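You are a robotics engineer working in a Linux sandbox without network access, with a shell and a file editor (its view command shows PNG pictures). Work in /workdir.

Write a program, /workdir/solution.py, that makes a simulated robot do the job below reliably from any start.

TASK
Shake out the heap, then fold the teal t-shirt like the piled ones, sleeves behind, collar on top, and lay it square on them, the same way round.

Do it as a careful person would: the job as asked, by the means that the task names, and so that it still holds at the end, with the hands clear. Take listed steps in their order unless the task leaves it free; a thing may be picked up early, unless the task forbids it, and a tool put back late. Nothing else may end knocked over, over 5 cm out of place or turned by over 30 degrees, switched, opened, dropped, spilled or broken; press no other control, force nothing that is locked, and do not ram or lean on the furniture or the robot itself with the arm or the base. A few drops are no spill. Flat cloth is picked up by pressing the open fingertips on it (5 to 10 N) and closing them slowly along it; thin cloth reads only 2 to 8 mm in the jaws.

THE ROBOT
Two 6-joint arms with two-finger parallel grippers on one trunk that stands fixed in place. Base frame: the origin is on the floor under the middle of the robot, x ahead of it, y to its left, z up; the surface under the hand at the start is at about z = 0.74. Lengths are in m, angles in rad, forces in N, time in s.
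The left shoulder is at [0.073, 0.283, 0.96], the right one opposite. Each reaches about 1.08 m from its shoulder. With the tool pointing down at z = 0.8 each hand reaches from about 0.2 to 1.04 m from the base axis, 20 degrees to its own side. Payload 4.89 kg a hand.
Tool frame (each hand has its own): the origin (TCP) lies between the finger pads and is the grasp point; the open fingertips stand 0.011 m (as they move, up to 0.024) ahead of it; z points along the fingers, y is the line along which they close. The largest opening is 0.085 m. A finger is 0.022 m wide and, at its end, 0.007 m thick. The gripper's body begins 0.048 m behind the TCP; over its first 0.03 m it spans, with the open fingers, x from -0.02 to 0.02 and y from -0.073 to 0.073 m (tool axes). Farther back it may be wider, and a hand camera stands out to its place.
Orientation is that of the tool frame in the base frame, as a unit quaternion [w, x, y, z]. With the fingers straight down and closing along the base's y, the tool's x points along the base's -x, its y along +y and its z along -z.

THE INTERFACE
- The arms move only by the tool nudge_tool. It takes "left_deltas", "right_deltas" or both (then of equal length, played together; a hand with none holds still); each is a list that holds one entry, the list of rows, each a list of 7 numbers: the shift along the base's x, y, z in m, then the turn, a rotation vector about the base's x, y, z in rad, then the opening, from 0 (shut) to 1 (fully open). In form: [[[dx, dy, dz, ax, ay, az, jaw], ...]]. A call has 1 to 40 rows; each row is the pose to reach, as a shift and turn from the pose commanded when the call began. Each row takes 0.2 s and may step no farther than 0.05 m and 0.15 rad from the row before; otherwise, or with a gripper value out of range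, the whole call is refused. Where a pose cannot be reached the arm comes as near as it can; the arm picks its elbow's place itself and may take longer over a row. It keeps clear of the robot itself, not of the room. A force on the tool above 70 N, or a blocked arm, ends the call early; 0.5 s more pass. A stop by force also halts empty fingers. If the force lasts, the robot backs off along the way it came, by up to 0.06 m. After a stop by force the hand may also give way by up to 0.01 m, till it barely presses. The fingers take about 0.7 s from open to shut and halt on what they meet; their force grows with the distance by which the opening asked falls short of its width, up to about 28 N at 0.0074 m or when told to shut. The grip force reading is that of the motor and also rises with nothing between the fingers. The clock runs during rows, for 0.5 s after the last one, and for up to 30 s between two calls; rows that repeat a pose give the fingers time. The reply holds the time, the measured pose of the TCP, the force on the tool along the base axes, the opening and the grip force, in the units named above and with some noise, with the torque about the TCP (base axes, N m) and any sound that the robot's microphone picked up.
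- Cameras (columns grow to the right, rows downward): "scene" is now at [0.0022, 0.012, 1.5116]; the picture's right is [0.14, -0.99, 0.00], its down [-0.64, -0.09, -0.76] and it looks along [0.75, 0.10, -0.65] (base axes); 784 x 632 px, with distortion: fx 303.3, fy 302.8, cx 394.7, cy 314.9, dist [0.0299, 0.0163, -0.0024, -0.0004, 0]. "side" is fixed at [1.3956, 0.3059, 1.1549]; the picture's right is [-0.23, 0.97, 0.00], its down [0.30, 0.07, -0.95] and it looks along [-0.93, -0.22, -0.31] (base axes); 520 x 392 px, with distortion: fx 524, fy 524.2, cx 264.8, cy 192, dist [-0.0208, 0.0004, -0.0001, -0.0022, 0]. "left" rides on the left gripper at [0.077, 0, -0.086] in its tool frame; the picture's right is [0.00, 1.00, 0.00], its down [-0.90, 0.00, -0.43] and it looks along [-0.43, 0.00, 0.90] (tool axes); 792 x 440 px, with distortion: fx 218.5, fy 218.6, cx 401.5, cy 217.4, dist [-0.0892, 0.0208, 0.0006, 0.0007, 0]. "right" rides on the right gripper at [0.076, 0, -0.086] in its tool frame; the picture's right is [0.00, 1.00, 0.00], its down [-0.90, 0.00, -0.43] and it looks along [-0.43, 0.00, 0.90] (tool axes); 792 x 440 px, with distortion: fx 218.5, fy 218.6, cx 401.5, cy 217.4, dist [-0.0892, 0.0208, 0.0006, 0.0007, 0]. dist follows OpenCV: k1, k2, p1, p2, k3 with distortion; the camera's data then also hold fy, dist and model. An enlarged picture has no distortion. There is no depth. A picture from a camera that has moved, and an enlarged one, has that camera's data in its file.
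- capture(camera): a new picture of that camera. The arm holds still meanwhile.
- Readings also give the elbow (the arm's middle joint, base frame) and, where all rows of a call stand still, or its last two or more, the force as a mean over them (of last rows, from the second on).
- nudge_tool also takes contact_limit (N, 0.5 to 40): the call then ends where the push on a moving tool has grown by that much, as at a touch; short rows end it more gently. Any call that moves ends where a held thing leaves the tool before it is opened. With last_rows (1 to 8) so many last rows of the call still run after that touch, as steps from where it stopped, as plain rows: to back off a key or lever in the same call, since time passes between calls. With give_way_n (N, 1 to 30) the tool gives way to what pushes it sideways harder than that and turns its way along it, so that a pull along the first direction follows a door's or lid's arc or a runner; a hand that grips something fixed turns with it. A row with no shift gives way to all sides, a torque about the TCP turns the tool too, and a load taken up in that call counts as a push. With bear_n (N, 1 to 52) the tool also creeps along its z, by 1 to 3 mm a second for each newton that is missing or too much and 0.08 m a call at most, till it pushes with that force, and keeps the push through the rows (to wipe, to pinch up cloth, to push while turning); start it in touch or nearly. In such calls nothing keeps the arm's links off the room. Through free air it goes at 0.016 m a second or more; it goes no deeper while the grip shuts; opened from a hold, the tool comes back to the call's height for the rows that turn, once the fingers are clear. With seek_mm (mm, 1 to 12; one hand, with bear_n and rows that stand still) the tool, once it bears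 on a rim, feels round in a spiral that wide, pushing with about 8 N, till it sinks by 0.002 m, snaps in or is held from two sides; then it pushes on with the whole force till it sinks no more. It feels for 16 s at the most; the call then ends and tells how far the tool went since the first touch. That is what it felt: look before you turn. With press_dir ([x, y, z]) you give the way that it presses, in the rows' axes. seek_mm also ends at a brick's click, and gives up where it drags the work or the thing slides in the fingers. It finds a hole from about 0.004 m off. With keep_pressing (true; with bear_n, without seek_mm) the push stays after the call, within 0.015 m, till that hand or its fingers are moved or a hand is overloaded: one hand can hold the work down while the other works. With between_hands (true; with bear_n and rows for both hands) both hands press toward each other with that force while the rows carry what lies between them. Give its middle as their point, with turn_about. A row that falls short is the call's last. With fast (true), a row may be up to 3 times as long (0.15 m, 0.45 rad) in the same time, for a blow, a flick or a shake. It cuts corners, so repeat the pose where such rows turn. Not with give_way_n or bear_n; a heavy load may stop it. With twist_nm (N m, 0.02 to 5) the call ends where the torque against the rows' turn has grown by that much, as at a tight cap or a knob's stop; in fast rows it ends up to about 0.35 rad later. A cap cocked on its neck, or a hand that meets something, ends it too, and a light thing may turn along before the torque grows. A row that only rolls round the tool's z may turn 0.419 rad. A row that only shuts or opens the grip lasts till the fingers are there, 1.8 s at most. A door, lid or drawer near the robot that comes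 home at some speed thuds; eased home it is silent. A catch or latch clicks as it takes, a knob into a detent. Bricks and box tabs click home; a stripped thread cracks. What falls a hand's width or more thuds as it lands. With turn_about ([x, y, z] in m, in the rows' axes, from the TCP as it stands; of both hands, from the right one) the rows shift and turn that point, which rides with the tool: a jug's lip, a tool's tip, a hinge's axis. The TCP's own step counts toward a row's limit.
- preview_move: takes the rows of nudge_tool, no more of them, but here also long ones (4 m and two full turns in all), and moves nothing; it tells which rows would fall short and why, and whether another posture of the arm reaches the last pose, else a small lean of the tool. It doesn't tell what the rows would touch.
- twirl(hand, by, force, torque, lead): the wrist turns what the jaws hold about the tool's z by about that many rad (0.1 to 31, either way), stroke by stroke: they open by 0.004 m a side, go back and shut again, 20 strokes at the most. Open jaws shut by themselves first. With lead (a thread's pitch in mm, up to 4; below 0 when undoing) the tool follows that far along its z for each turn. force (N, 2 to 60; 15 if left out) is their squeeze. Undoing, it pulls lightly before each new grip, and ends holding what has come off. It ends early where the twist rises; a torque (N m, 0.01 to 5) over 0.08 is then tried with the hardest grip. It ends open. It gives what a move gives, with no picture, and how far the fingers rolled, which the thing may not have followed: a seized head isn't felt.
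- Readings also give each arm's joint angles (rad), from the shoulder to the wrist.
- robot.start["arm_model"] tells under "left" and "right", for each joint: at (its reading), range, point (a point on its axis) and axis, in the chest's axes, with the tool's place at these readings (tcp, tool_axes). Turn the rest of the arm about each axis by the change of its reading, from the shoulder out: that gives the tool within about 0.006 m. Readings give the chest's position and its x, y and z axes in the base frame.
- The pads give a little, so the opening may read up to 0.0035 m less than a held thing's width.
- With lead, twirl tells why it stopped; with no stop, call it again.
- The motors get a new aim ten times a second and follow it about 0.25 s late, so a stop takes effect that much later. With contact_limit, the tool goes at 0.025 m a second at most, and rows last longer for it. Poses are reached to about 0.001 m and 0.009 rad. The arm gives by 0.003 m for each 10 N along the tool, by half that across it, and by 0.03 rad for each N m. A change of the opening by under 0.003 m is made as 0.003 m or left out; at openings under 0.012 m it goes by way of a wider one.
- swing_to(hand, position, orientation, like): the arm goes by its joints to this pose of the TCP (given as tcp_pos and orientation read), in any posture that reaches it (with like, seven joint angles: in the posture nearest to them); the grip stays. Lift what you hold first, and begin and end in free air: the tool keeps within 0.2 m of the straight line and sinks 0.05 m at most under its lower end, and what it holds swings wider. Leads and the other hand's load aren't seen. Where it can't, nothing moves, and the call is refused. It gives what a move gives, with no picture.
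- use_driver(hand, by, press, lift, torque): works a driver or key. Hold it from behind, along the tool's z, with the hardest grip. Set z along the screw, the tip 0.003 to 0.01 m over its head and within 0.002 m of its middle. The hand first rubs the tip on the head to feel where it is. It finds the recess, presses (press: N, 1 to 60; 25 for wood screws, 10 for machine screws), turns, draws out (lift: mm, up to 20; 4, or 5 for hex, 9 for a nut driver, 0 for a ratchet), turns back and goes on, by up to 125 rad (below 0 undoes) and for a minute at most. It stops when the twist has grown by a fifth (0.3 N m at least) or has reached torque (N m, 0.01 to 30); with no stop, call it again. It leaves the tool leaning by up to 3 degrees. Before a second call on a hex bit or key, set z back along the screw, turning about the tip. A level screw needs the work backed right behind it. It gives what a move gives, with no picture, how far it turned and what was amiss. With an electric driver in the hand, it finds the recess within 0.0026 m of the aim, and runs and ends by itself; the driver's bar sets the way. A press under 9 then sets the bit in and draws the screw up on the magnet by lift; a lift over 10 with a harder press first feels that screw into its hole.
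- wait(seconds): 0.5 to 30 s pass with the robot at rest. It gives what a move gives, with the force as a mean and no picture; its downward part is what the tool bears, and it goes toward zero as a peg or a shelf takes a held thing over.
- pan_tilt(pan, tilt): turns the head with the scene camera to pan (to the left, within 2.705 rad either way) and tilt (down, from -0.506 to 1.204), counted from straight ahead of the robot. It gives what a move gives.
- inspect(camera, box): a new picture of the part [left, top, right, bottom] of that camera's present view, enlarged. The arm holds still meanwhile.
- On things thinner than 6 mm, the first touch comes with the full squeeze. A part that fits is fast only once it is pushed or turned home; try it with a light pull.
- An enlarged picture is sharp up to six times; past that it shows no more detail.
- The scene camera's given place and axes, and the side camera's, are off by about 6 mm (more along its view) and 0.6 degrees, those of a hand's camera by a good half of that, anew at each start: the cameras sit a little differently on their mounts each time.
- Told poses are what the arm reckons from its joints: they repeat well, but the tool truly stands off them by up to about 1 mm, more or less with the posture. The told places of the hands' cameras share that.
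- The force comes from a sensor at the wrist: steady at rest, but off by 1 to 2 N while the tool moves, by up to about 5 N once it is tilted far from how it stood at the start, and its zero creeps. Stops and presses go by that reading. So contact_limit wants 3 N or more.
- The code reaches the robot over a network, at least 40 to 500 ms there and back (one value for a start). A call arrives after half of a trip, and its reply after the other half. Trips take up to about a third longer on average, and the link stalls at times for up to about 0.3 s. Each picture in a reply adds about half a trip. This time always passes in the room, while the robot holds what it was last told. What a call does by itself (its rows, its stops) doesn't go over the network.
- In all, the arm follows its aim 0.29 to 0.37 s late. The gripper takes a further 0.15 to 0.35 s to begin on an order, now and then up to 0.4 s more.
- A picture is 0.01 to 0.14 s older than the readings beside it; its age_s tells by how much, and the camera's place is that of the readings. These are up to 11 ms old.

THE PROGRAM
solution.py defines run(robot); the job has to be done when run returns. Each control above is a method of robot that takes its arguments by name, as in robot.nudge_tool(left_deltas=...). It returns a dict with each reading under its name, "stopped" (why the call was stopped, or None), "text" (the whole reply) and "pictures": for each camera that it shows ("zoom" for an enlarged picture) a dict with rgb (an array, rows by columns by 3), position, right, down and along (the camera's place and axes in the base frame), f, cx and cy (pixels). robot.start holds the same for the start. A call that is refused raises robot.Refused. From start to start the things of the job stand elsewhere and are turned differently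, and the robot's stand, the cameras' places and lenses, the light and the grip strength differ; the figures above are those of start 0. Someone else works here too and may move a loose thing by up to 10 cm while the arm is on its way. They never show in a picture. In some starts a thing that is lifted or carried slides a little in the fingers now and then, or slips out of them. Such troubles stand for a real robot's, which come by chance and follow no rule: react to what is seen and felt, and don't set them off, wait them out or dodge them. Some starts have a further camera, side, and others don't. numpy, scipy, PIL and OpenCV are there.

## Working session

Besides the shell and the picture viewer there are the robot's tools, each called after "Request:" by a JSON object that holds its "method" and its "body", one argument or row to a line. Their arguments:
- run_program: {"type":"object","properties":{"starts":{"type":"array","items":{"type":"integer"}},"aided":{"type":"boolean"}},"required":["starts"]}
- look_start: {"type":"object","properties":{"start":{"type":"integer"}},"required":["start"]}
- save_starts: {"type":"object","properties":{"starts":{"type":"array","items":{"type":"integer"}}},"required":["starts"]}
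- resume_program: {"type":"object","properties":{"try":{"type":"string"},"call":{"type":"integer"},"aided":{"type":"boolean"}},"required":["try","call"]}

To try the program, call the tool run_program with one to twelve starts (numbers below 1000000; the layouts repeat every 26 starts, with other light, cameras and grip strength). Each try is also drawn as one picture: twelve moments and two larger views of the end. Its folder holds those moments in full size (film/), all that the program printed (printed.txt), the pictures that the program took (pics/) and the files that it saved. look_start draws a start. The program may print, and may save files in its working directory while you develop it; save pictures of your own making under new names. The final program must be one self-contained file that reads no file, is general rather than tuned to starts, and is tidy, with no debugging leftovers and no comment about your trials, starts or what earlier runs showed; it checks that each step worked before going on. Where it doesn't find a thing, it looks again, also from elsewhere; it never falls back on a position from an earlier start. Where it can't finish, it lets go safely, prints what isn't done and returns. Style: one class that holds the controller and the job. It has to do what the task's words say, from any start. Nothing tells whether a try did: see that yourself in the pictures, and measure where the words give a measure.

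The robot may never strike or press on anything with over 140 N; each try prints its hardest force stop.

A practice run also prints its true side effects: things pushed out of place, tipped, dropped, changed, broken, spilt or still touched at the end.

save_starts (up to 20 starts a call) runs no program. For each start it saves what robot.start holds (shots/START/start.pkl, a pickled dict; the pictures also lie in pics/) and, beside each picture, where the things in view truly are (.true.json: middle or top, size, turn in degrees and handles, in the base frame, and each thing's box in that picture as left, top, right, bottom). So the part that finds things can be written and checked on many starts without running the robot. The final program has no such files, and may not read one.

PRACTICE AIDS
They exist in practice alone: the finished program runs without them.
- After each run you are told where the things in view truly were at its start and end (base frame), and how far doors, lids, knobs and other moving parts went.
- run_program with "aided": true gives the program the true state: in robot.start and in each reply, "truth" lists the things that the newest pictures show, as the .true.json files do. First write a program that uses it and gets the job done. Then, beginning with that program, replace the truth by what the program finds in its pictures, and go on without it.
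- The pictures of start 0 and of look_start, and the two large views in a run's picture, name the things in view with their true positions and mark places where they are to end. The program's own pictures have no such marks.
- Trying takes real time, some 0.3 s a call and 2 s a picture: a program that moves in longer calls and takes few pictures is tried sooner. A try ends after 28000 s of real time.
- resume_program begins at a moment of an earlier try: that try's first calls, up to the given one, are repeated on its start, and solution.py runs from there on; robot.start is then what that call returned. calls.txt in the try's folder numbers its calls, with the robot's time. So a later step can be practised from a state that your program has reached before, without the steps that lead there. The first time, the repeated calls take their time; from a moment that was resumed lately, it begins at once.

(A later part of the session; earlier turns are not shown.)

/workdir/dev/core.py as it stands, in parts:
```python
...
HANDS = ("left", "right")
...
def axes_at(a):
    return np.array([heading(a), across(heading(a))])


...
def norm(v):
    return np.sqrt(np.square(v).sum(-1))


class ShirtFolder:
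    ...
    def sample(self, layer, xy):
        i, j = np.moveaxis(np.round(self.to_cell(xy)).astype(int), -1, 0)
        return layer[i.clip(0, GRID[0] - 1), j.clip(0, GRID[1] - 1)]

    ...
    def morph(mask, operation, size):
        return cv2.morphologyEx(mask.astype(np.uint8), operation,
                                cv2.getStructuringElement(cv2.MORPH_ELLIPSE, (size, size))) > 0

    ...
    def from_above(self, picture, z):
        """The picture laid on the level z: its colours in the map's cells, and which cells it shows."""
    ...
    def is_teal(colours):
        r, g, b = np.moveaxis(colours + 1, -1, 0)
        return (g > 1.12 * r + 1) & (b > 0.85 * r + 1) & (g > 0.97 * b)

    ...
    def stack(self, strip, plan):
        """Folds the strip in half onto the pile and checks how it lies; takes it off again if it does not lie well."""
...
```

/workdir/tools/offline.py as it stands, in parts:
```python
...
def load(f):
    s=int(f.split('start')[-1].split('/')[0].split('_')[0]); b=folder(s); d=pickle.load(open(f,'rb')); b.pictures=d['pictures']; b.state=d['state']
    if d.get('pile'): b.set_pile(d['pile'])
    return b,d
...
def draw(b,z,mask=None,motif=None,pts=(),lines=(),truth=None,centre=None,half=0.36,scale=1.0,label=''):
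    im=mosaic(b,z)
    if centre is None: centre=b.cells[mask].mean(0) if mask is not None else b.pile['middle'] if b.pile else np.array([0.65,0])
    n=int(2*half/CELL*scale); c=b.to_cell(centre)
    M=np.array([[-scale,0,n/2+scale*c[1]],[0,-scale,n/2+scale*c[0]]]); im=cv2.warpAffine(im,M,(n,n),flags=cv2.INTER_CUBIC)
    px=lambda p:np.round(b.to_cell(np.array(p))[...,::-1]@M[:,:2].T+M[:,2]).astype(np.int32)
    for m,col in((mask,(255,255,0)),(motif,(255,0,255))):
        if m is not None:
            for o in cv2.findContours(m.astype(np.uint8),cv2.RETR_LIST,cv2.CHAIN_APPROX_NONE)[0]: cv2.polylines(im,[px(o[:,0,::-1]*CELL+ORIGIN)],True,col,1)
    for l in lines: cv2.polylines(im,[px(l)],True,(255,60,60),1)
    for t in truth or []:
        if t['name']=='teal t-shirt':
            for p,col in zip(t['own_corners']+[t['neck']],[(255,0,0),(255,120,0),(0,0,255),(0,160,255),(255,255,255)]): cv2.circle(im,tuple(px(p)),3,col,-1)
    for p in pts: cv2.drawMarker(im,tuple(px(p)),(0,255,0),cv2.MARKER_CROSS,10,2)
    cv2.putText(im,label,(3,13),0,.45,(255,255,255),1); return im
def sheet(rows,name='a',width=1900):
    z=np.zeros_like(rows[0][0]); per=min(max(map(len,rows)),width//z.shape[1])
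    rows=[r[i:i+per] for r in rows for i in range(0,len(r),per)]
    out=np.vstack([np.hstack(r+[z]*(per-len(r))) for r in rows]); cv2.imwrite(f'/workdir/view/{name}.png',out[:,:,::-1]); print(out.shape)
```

```bash
cd /workdir/tools; cat > chain.py <<'EOF'
import numpy as np,itertools
# hanging chain, hand follows rows through a lag; gives the final slack (mm) for each model
def sim(rows,L=0.255,N=10,tau=0.1,damp=0.5,drag=0.8,trace=False):
    rows=np.array(rows,float); T=np.arange(len(rows))*0.2; dt=0.002; l=L/N
    tau,damp,drag=[np.asarray(a,float) for a in np.broadcast_arrays(tau,damp,drag)]; M=len(tau)
    h1=np.tile(rows[0],(M,1)); h2=h1.copy(); P=h2[:,None]+np.c_[np.zeros(N+1),-l*np.arange(N+1)]; V=np.zeros_like(P); land=np.full(M,np.nan)
    for t in np.arange(0,T[-1]+0.6,dt):
        tt=np.floor(t/0.1)*0.1; aim=np.array([np.interp(tt,T,rows[:,k]) for k in (0,1)])
        h1+=(aim-h1)*dt/tau[:,None]; h2+=(h1-h2)*dt/tau[:,None]
        V[...,1]-=9.81*dt; V-=V*np.linalg.norm(V,axis=-1,keepdims=True)*drag[:,None,None]*dt; V-=V*damp[:,None,None]*dt
        Q=P+V*dt; Q[:,0]=h2; on=Q[...,1]<=0.004
        for it in range(12):
            for s in (0,1):
                i=np.arange(s,N,2); d=Q[:,i+1]-Q[:,i]; n=np.linalg.norm(d,axis=-1,keepdims=True); c=d*(1-l/n)/2
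                Q[:,i]+=c; Q[:,i+1]-=c; Q[:,0]=h2
            pen=np.maximum(0.004-Q[...,1],0); Q[...,1]+=pen; dx=Q[...,0]-P[...,0]; Q[...,0]-=np.clip(dx,-0.8*pen,0.8*pen)
        V=(Q-P)/dt; P=Q; hit=np.isnan(land)&(P[:,-1,1]<0.0045); land[hit]=P[hit,-1,0]
    return np.round(1000*land).astype(int),np.round(1000*P[:,-1,0]).astype(int)
def path(*legs):
    out=[legs[0]]*2
    for p,n in legs[1:]:
        a=np.array(out[-1]); out+=[a+(np.array(p)-a)*(k+1)/n for k in range(n)]
    return out
models=np.array(list(itertools.product((0.07,0.1,0.13),(0.5,1.5,3.0))))
far=0.09; end=[((0.04,0.06),2),((0,0.034),2)]
V={'now':path((far-.29,.315),((far,.305),2),((far,.195),1),((.6*far,.11),1),*end),
 'late':path((far-.29,.335),((far,.335),2),((far,.22),1),((far,.11),1),*end),
 'low':path((far-.29,.30),((far,.275),2),((far,.21),1),((far,.11),1),*end),
 'pump':path((far,.315),((far-.29,.315),2),((far,.305),2),((far,.195),1),((far,.11),1),*end),
 'pumplow':path((far,.30),((far-.29,.30),2),((far,.275),2),((far,.19),1),((far,.1),1),*end),
 'pump2':path((far-.29,.315),((far,.315),2),((far-.29,.315),2),((far,.295),2),((far,.195),1),((far,.11),1),*end),
 'pumpback':path((far,.315),((far-.29,.315),2),((far,.305),2),((far-.06,.18),1),((far-.06,.1),1),((0,.034),3)),
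 'halfpump':path((far-.14,.315),((far-.29,.315),1),((far,.305),2),((far,.195),1),((far,.11),1),*end),
 'back':path((far-.29,.315),((far,.305),2),((far-.08,.19),1),((far-.06,.11),1),((0,.034),3)),
 }
print(models.T)
for k,r in V.items(): a,b=sim(r,tau=models[:,0],damp=models[:,1]); print(f'{k:9s} land',a,'end',b)
EOF
time python3 chain.py
```

```text
[[0.07 0.07 0.07 0.1  0.1  0.1  0.13 0.13 0.13]
 [0.5  1.5  3.   0.5  1.5  3.   0.5  1.5  3.  ]]
now       land [120  76  38 104  62  28  91  50  16] end [166 116  67 133  91  52 117  78  39]
late      land [243 146  79 209 126  66 174 111  57] end [237 164  93 202 144  82 176 135  74]
low       land [73 48 26 56 33 12 47 23  1] end [167 118  71 131  89  43 108  70  32]
pump      land [53 32  6 47 25  0 47 20 -5] end [195  93  40 151  79  30 126  70  24]
pumplow   land [ 17   4 -13   2  -9 -22  -7 -17 -31] end [144  86  29  94  43  -8  95  45  -6]
pump2     land [ 19   5 -11   9  -3 -19   1 -10 -22] end [93 42 -9 86 43 -8 92 45 15]
pumpback  land [ 36  12 -16  23   1 -24  18  -4 -29] end [161  83  19 144  53   3 113  38  -4]
halfpump  land [26 14 -2 23 12 -5 23 10 -7] end [103  67  29  91  43  23  90  45  19]
back      land [190  86  34 185  68  20 158  52   8] end [185 128  63 178  93  40 155  72  21]
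real	0m13.481s
user	0m13.522s
sys	0m0.027s
```

```bash
cd /workdir/tools; cat > chain2.py <<'EOF'
from chain import sim,path,np,models
far=0.09; end=[((0.04,0.06),2),((0,0.034),2)]
V={}
for H in (.34,.38,.42):
  for z0 in (0,-.04):
    dn=[((far,H-.148),1),((far,max(H-.296,.07)),1)]
    V[f'H{H} z{z0}']=path((far-.29,H+z0),((far,H),2),*dn,*end)
    V[f'P{H} z{z0}']=path((far,H),((far-.29,H+z0),2),((far,H),2),*dn,*end)
for H in (.29,.32):
    V[f'wait{H}']=path((far-.29,H),((far,H),2),((far,H-.01),1),((far,H-.158),1),((far,.07),1),*end)
    V[f'Pwait{H}']=path((far,H),((far-.29,H),2),((far,H),2),((far,H-.01),1),((far,H-.158),1),((far,.07),1),*end)
    V[f'3row{H}']=path((far-.44,H+.03),((far,H+.03),3),((far,H-.118),1),((far,.07),1),*end)
for k,r in V.items(): a,b=sim(r,tau=models[:,0],damp=models[:,1]); print(f'{k:12s} land',a,'end',b)
EOF
sed -i 's/^models=/models=/; /^far=0.09/,$d' chain.py; time python3 chain2.py
```

```text
H0.34 z0     land [163  99  49 140  87  40 124  75  31] end [190 122  42 159  95  44 143  95  44]
P0.34 z0     land [78 46 11 84 43  6 95 42  5] end [182  88  28 135  73  24 134  72  24]
H0.34 z-0.04 land [160  99  51 134  84  40 113  68  28] end [177  93  42 155 105  60 132  89  46]
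P0.34 z-0.04 land [78 48 13 80 41  6 80 36  2] end [184  90  29 137  74  24 126  67  23]
H0.38 z0     land [242 167  90 216 152  81 185 134  73] end [235 176 108 215 145  88 180 131  84]
P0.38 z0     land [271 127  50 250 133  49 225 130  51] end [246 154  42 247 133  70 236 114  60]
H0.38 z-0.04 land [241 165  92 214 150  81 183 130  71] end [237 171  93 215 145  88 185 146  80]
P0.38 z-0.04 land [272 128  52 250 131  50 225 127  50] end [247 144  42 247 143  64 236 110  45]
H0.42 z0     land [244 214 133 222 190 121 194 165 108] end [235 205 133 215 186 136 177 157 114]
P0.42 z0     land [270 229  99 254 208  99 233 187  99] end [247 232 110 237 215 122 218 187 118]
H0.42 z-0.04 land [243 213 133 222 189 120 195 164 108] end [234 196 134 215 185 136 172 155 115]
P0.42 z-0.04 land [270 229 101 254 208 101 234 188  98] end [246 227 115 237 212 125 218 182 119]
wait0.29     land [266 246 186 240 210 141 207 169 105] end [246 242 189 234 202 133 198 147 120]
Pwait0.29    land [295 275 201 278 248 140 255 209  99] end [246 246 194 247 245 133 241 212 116]
3row0.29     land [235 152  80 193 123  57 155  94  35] end [235 189  93 183 144  73 153 113  53]
wait0.32     land [254 240 204 232 213 171 205 183 140] end [240 234 204 221 206 163 194 171 132]
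Pwait0.32    land [283 270 221 267 247 186 245 219 151] end [246 246 219 246 239 187 230 198 148]
3row0.32     land [246 199 115 221 168  93 186 140  72] end [240 188 128 215 167  94 176 143  80]
real	0m25.459s
user	0m25.483s
sys	0m0.020s
```

```bash
cd /workdir/tools; cat > t_rough.py <<'EOF'
from offline import *
out=[]
for f in [f for g in sys.argv[1:] for f in sorted(glob.glob(g))]:
    b,d=load(f)
    if not d.get('pile') or not d['truth']: continue
    S=[t for t in d['truth'] if t['name']=='teal t-shirt'][0]; pile=b.pile; z=pile['top']+0.02
    vals=[]; vis=None
    for h in HANDS:
        col,seen=b.from_above(b.pictures[h],z); teal=b.is_teal(col)&seen
        inner=b.morph(teal,cv2.MORPH_ERODE,7)&(b.off_pile<-0.015)
        g=np.log(col[...,1]+5); r=np.abs(cv2.GaussianBlur(g,(0,0),0.8)-ndimage.median_filter(g,15)) if 0 else None
        w=b.morph(teal,cv2.MORPH_ERODE,5).astype(np.float32); bl=lambda s:cv2.GaussianBlur(g*w,(0,0),s)/(cv2.GaussianBlur(w,(0,0),s)+1e-6)
        r=(bl(0.8)-bl(5))*inner
        if inner.sum()>500: vals.append(np.sqrt((r[inner]**2).mean()))
    loc=(np.array(S['neck'][:2])-pile['middle'])@axes_at(pile['turn']).T
    im=draw(b,0.8,centre=pile['middle'],half=0.15,scale=1.55); n=im.shape[0]; im=cv2.warpAffine(im,cv2.getRotationMatrix2D((n/2,n/2),-np.degrees(pile['turn']),1),(n,n))
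    v=np.mean(vals); cv2.putText(im,f"{1000*v:.0f} top{1000*(S['top_z']-0.781):.0f} n{1000*loc[0]:.0f}",(3,12),0,.45,(255,255,255),1); cv2.putText(im,f.split('runs/')[1][:-8].replace('start',''),(3,n-5),0,.45,(255,255,0),1)
    out.append((v,im))
sheet([[im for v,im in sorted(out,key=lambda o:o[0])]])
EOF
python3 t_rough.py '/workdir/runs/01[234]_*/d*_end.pkl'
```

```text
(744, 1860, 3)
```

View /workdir/view/a.png

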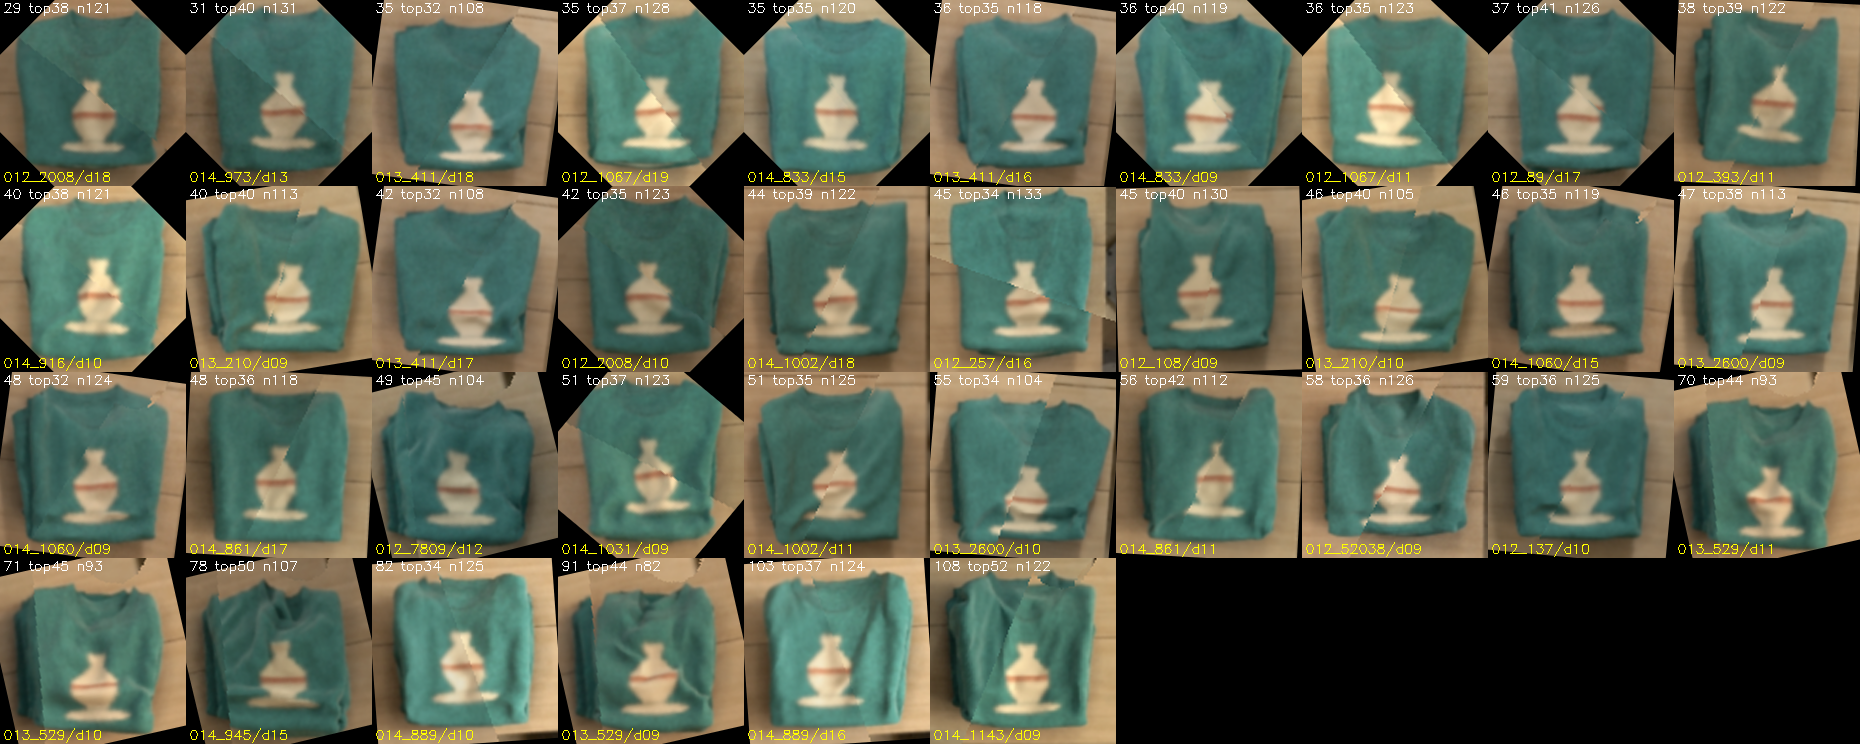

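```bash
cd /workdir/tools; cat > t_stereo.py <<'EOF'
from offline import *
out=[]
def relief(b,levels):
    scores=[]; blur=lambda a,s=3.5:cv2.GaussianBlur(a,(0,0),s)
    for z in levels:
        views=[b.from_above(b.pictures[h],z) for h in HANDS]
        a,c=[np.log(v[0][...,1]+5) for v in views]; a-=blur(a,3); c-=blur(c,3)
        scores.append(blur(a*c)/np.sqrt((blur(a*a)+1e-4)*(blur(c*c)+1e-4)))
    scores=np.array(scores); return levels[scores.argmax(0)],scores.max(0)
for f in [f for g in sys.argv[1:] for f in sorted(glob.glob(g))]:
    b,d=load(f)
    if not d.get('pile') or not d['truth']: continue
    S=[t for t in d['truth'] if t['name']=='teal t-shirt'][0]; pile=b.pile
    t=time.time(); z,sc=relief(b,pile['top']+np.arange(0,0.061,0.003)); z-=pile['top']; t=time.time()-t
    L=(b.cells-pile['middle'])@axes_at(pile['turn']).T
    ok=(sc>0.6)&(b.off_pile<-0.02)
    col=cv2.applyColorMap((z/0.06*255).clip(0,255).astype(np.uint8),cv2.COLORMAP_JET)[...,::-1]*(sc>0.6)[...,None]
    n=186; G=pile['middle']+np.stack(np.meshgrid(np.linspace(.15,-.15,n),np.linspace(.15,-.15,n),indexing='ij'),-1)@axes_at(pile['turn'])
    im=np.ascontiguousarray(b.sample(col,G)).astype(np.uint8)
    front=ok&(L[...,0]>0.02); pr=ok&(L[...,0]<0)&(L[...,0]>-0.07)&(np.abs(L[...,1])<0.03)
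    hi=np.sort(z[front])[::-1][min(40,front.sum()-1)] if front.any() else 0; p=np.median(z[pr])
    cv2.putText(im,f"{1000*hi:.0f} p{1000*p:.0f} top{1000*(S['top_z']-0.781):.0f}",(3,12),0,.45,(255,255,255),1); cv2.putText(im,f.split('runs/')[1][:-8].replace('start',''),(3,n-5),0,.45,(255,255,0),1)
    out.append((hi,im))
print(t); sheet([[im for v,im in sorted(out,key=lambda o:o[0])]])
EOF
python3 t_stereo.py '/workdir/runs/01[234]_*/d*_end.pkl'
```

```text
1.4441883563995361
(744, 1860, 3)
```

View /workdir/view/a.png

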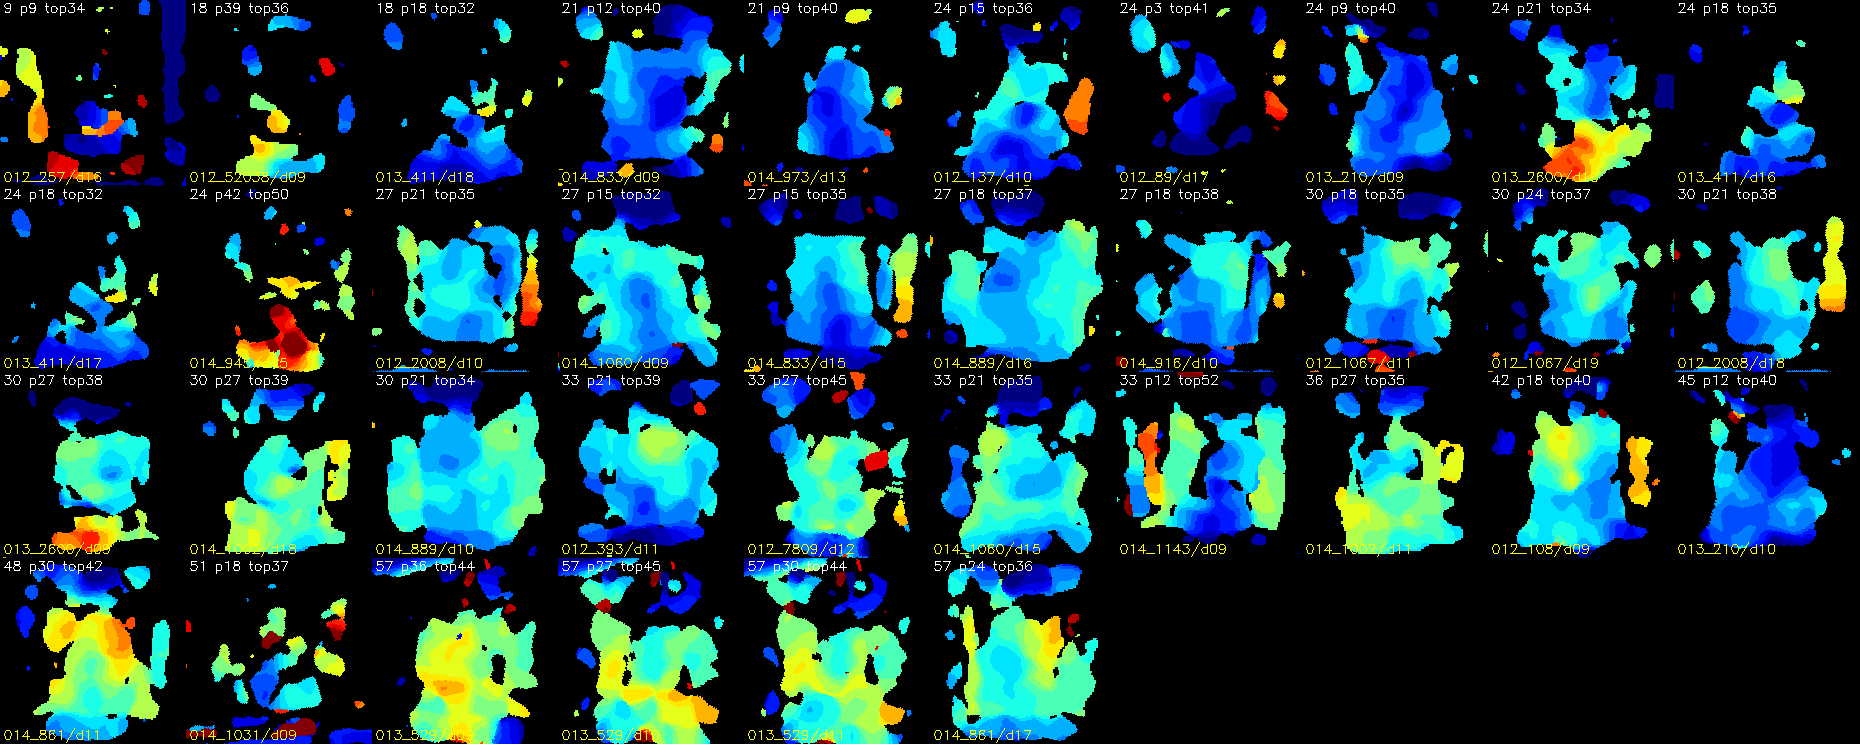

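```bash
cd /workdir/tools; cat > t_rough.py <<'EOF'
from offline import *
out=[]
def rough(b,z,region):
    vals=[]
    for h in HANDS:
        col,seen=b.from_above(b.pictures[h],z); teal=b.is_teal(col)&seen
        inner=b.morph(teal,cv2.MORPH_ERODE,7)&region
        g=np.log(col[...,1]+5)
        w=b.morph(teal,cv2.MORPH_ERODE,5).astype(np.float32); bl=lambda s:cv2.GaussianBlur(g*w,(0,0),s)/(cv2.GaussianBlur(w,(0,0),s)+1e-6)
        r=(bl(0.8)-bl(4))*inner
        if inner.sum()>300: vals.append(np.sqrt((r[inner]**2).mean()))
    return np.mean(vals)
for f in [f for g in sys.argv[1:] for f in sorted(glob.glob(g))]:
    b,d=load(f)
    if not d.get('pile') or not d['truth']: continue
    S=[t for t in d['truth'] if t['name']=='teal t-shirt'][0]; pile=b.pile
    L=(b.cells-pile['middle'])@axes_at(pile['turn']).T
    v=rough(b,pile['top']+0.02,(b.off_pile<-0.025)&(L[...,0]>-0.02))
    hb,hd=load(glob.glob(os.path.dirname(f)+'/d*_heap.pkl')[0]); hv=rough(hb,0.78,hb.off_pile>0.04)
    loc=(np.array(S['neck'][:2])-pile['middle'])@axes_at(pile['turn']).T
    im=draw(b,0.8,centre=pile['middle'],half=0.15,scale=1.55); n=im.shape[0]; im=cv2.warpAffine(im,cv2.getRotationMatrix2D((n/2,n/2),-np.degrees(pile['turn']),1),(n,n))
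    cv2.putText(im,f"{v/hv:.2f} {1000*v:.0f}/{1000*hv:.0f} t{1000*(S['top_z']-0.781):.0f} n{1000*loc[0]:.0f}",(3,12),0,.45,(255,255,255),1); cv2.putText(im,f.split('runs/')[1][:-8].replace('start',''),(3,n-5),0,.45,(255,255,0),1)
    out.append((v/hv,im))
sheet([[im for v,im in sorted(out,key=lambda o:o[0])]])
EOF
python3 t_rough.py '/workdir/runs/01[234]_*/d*_end.pkl'
```

```text
(744, 1860, 3)
```

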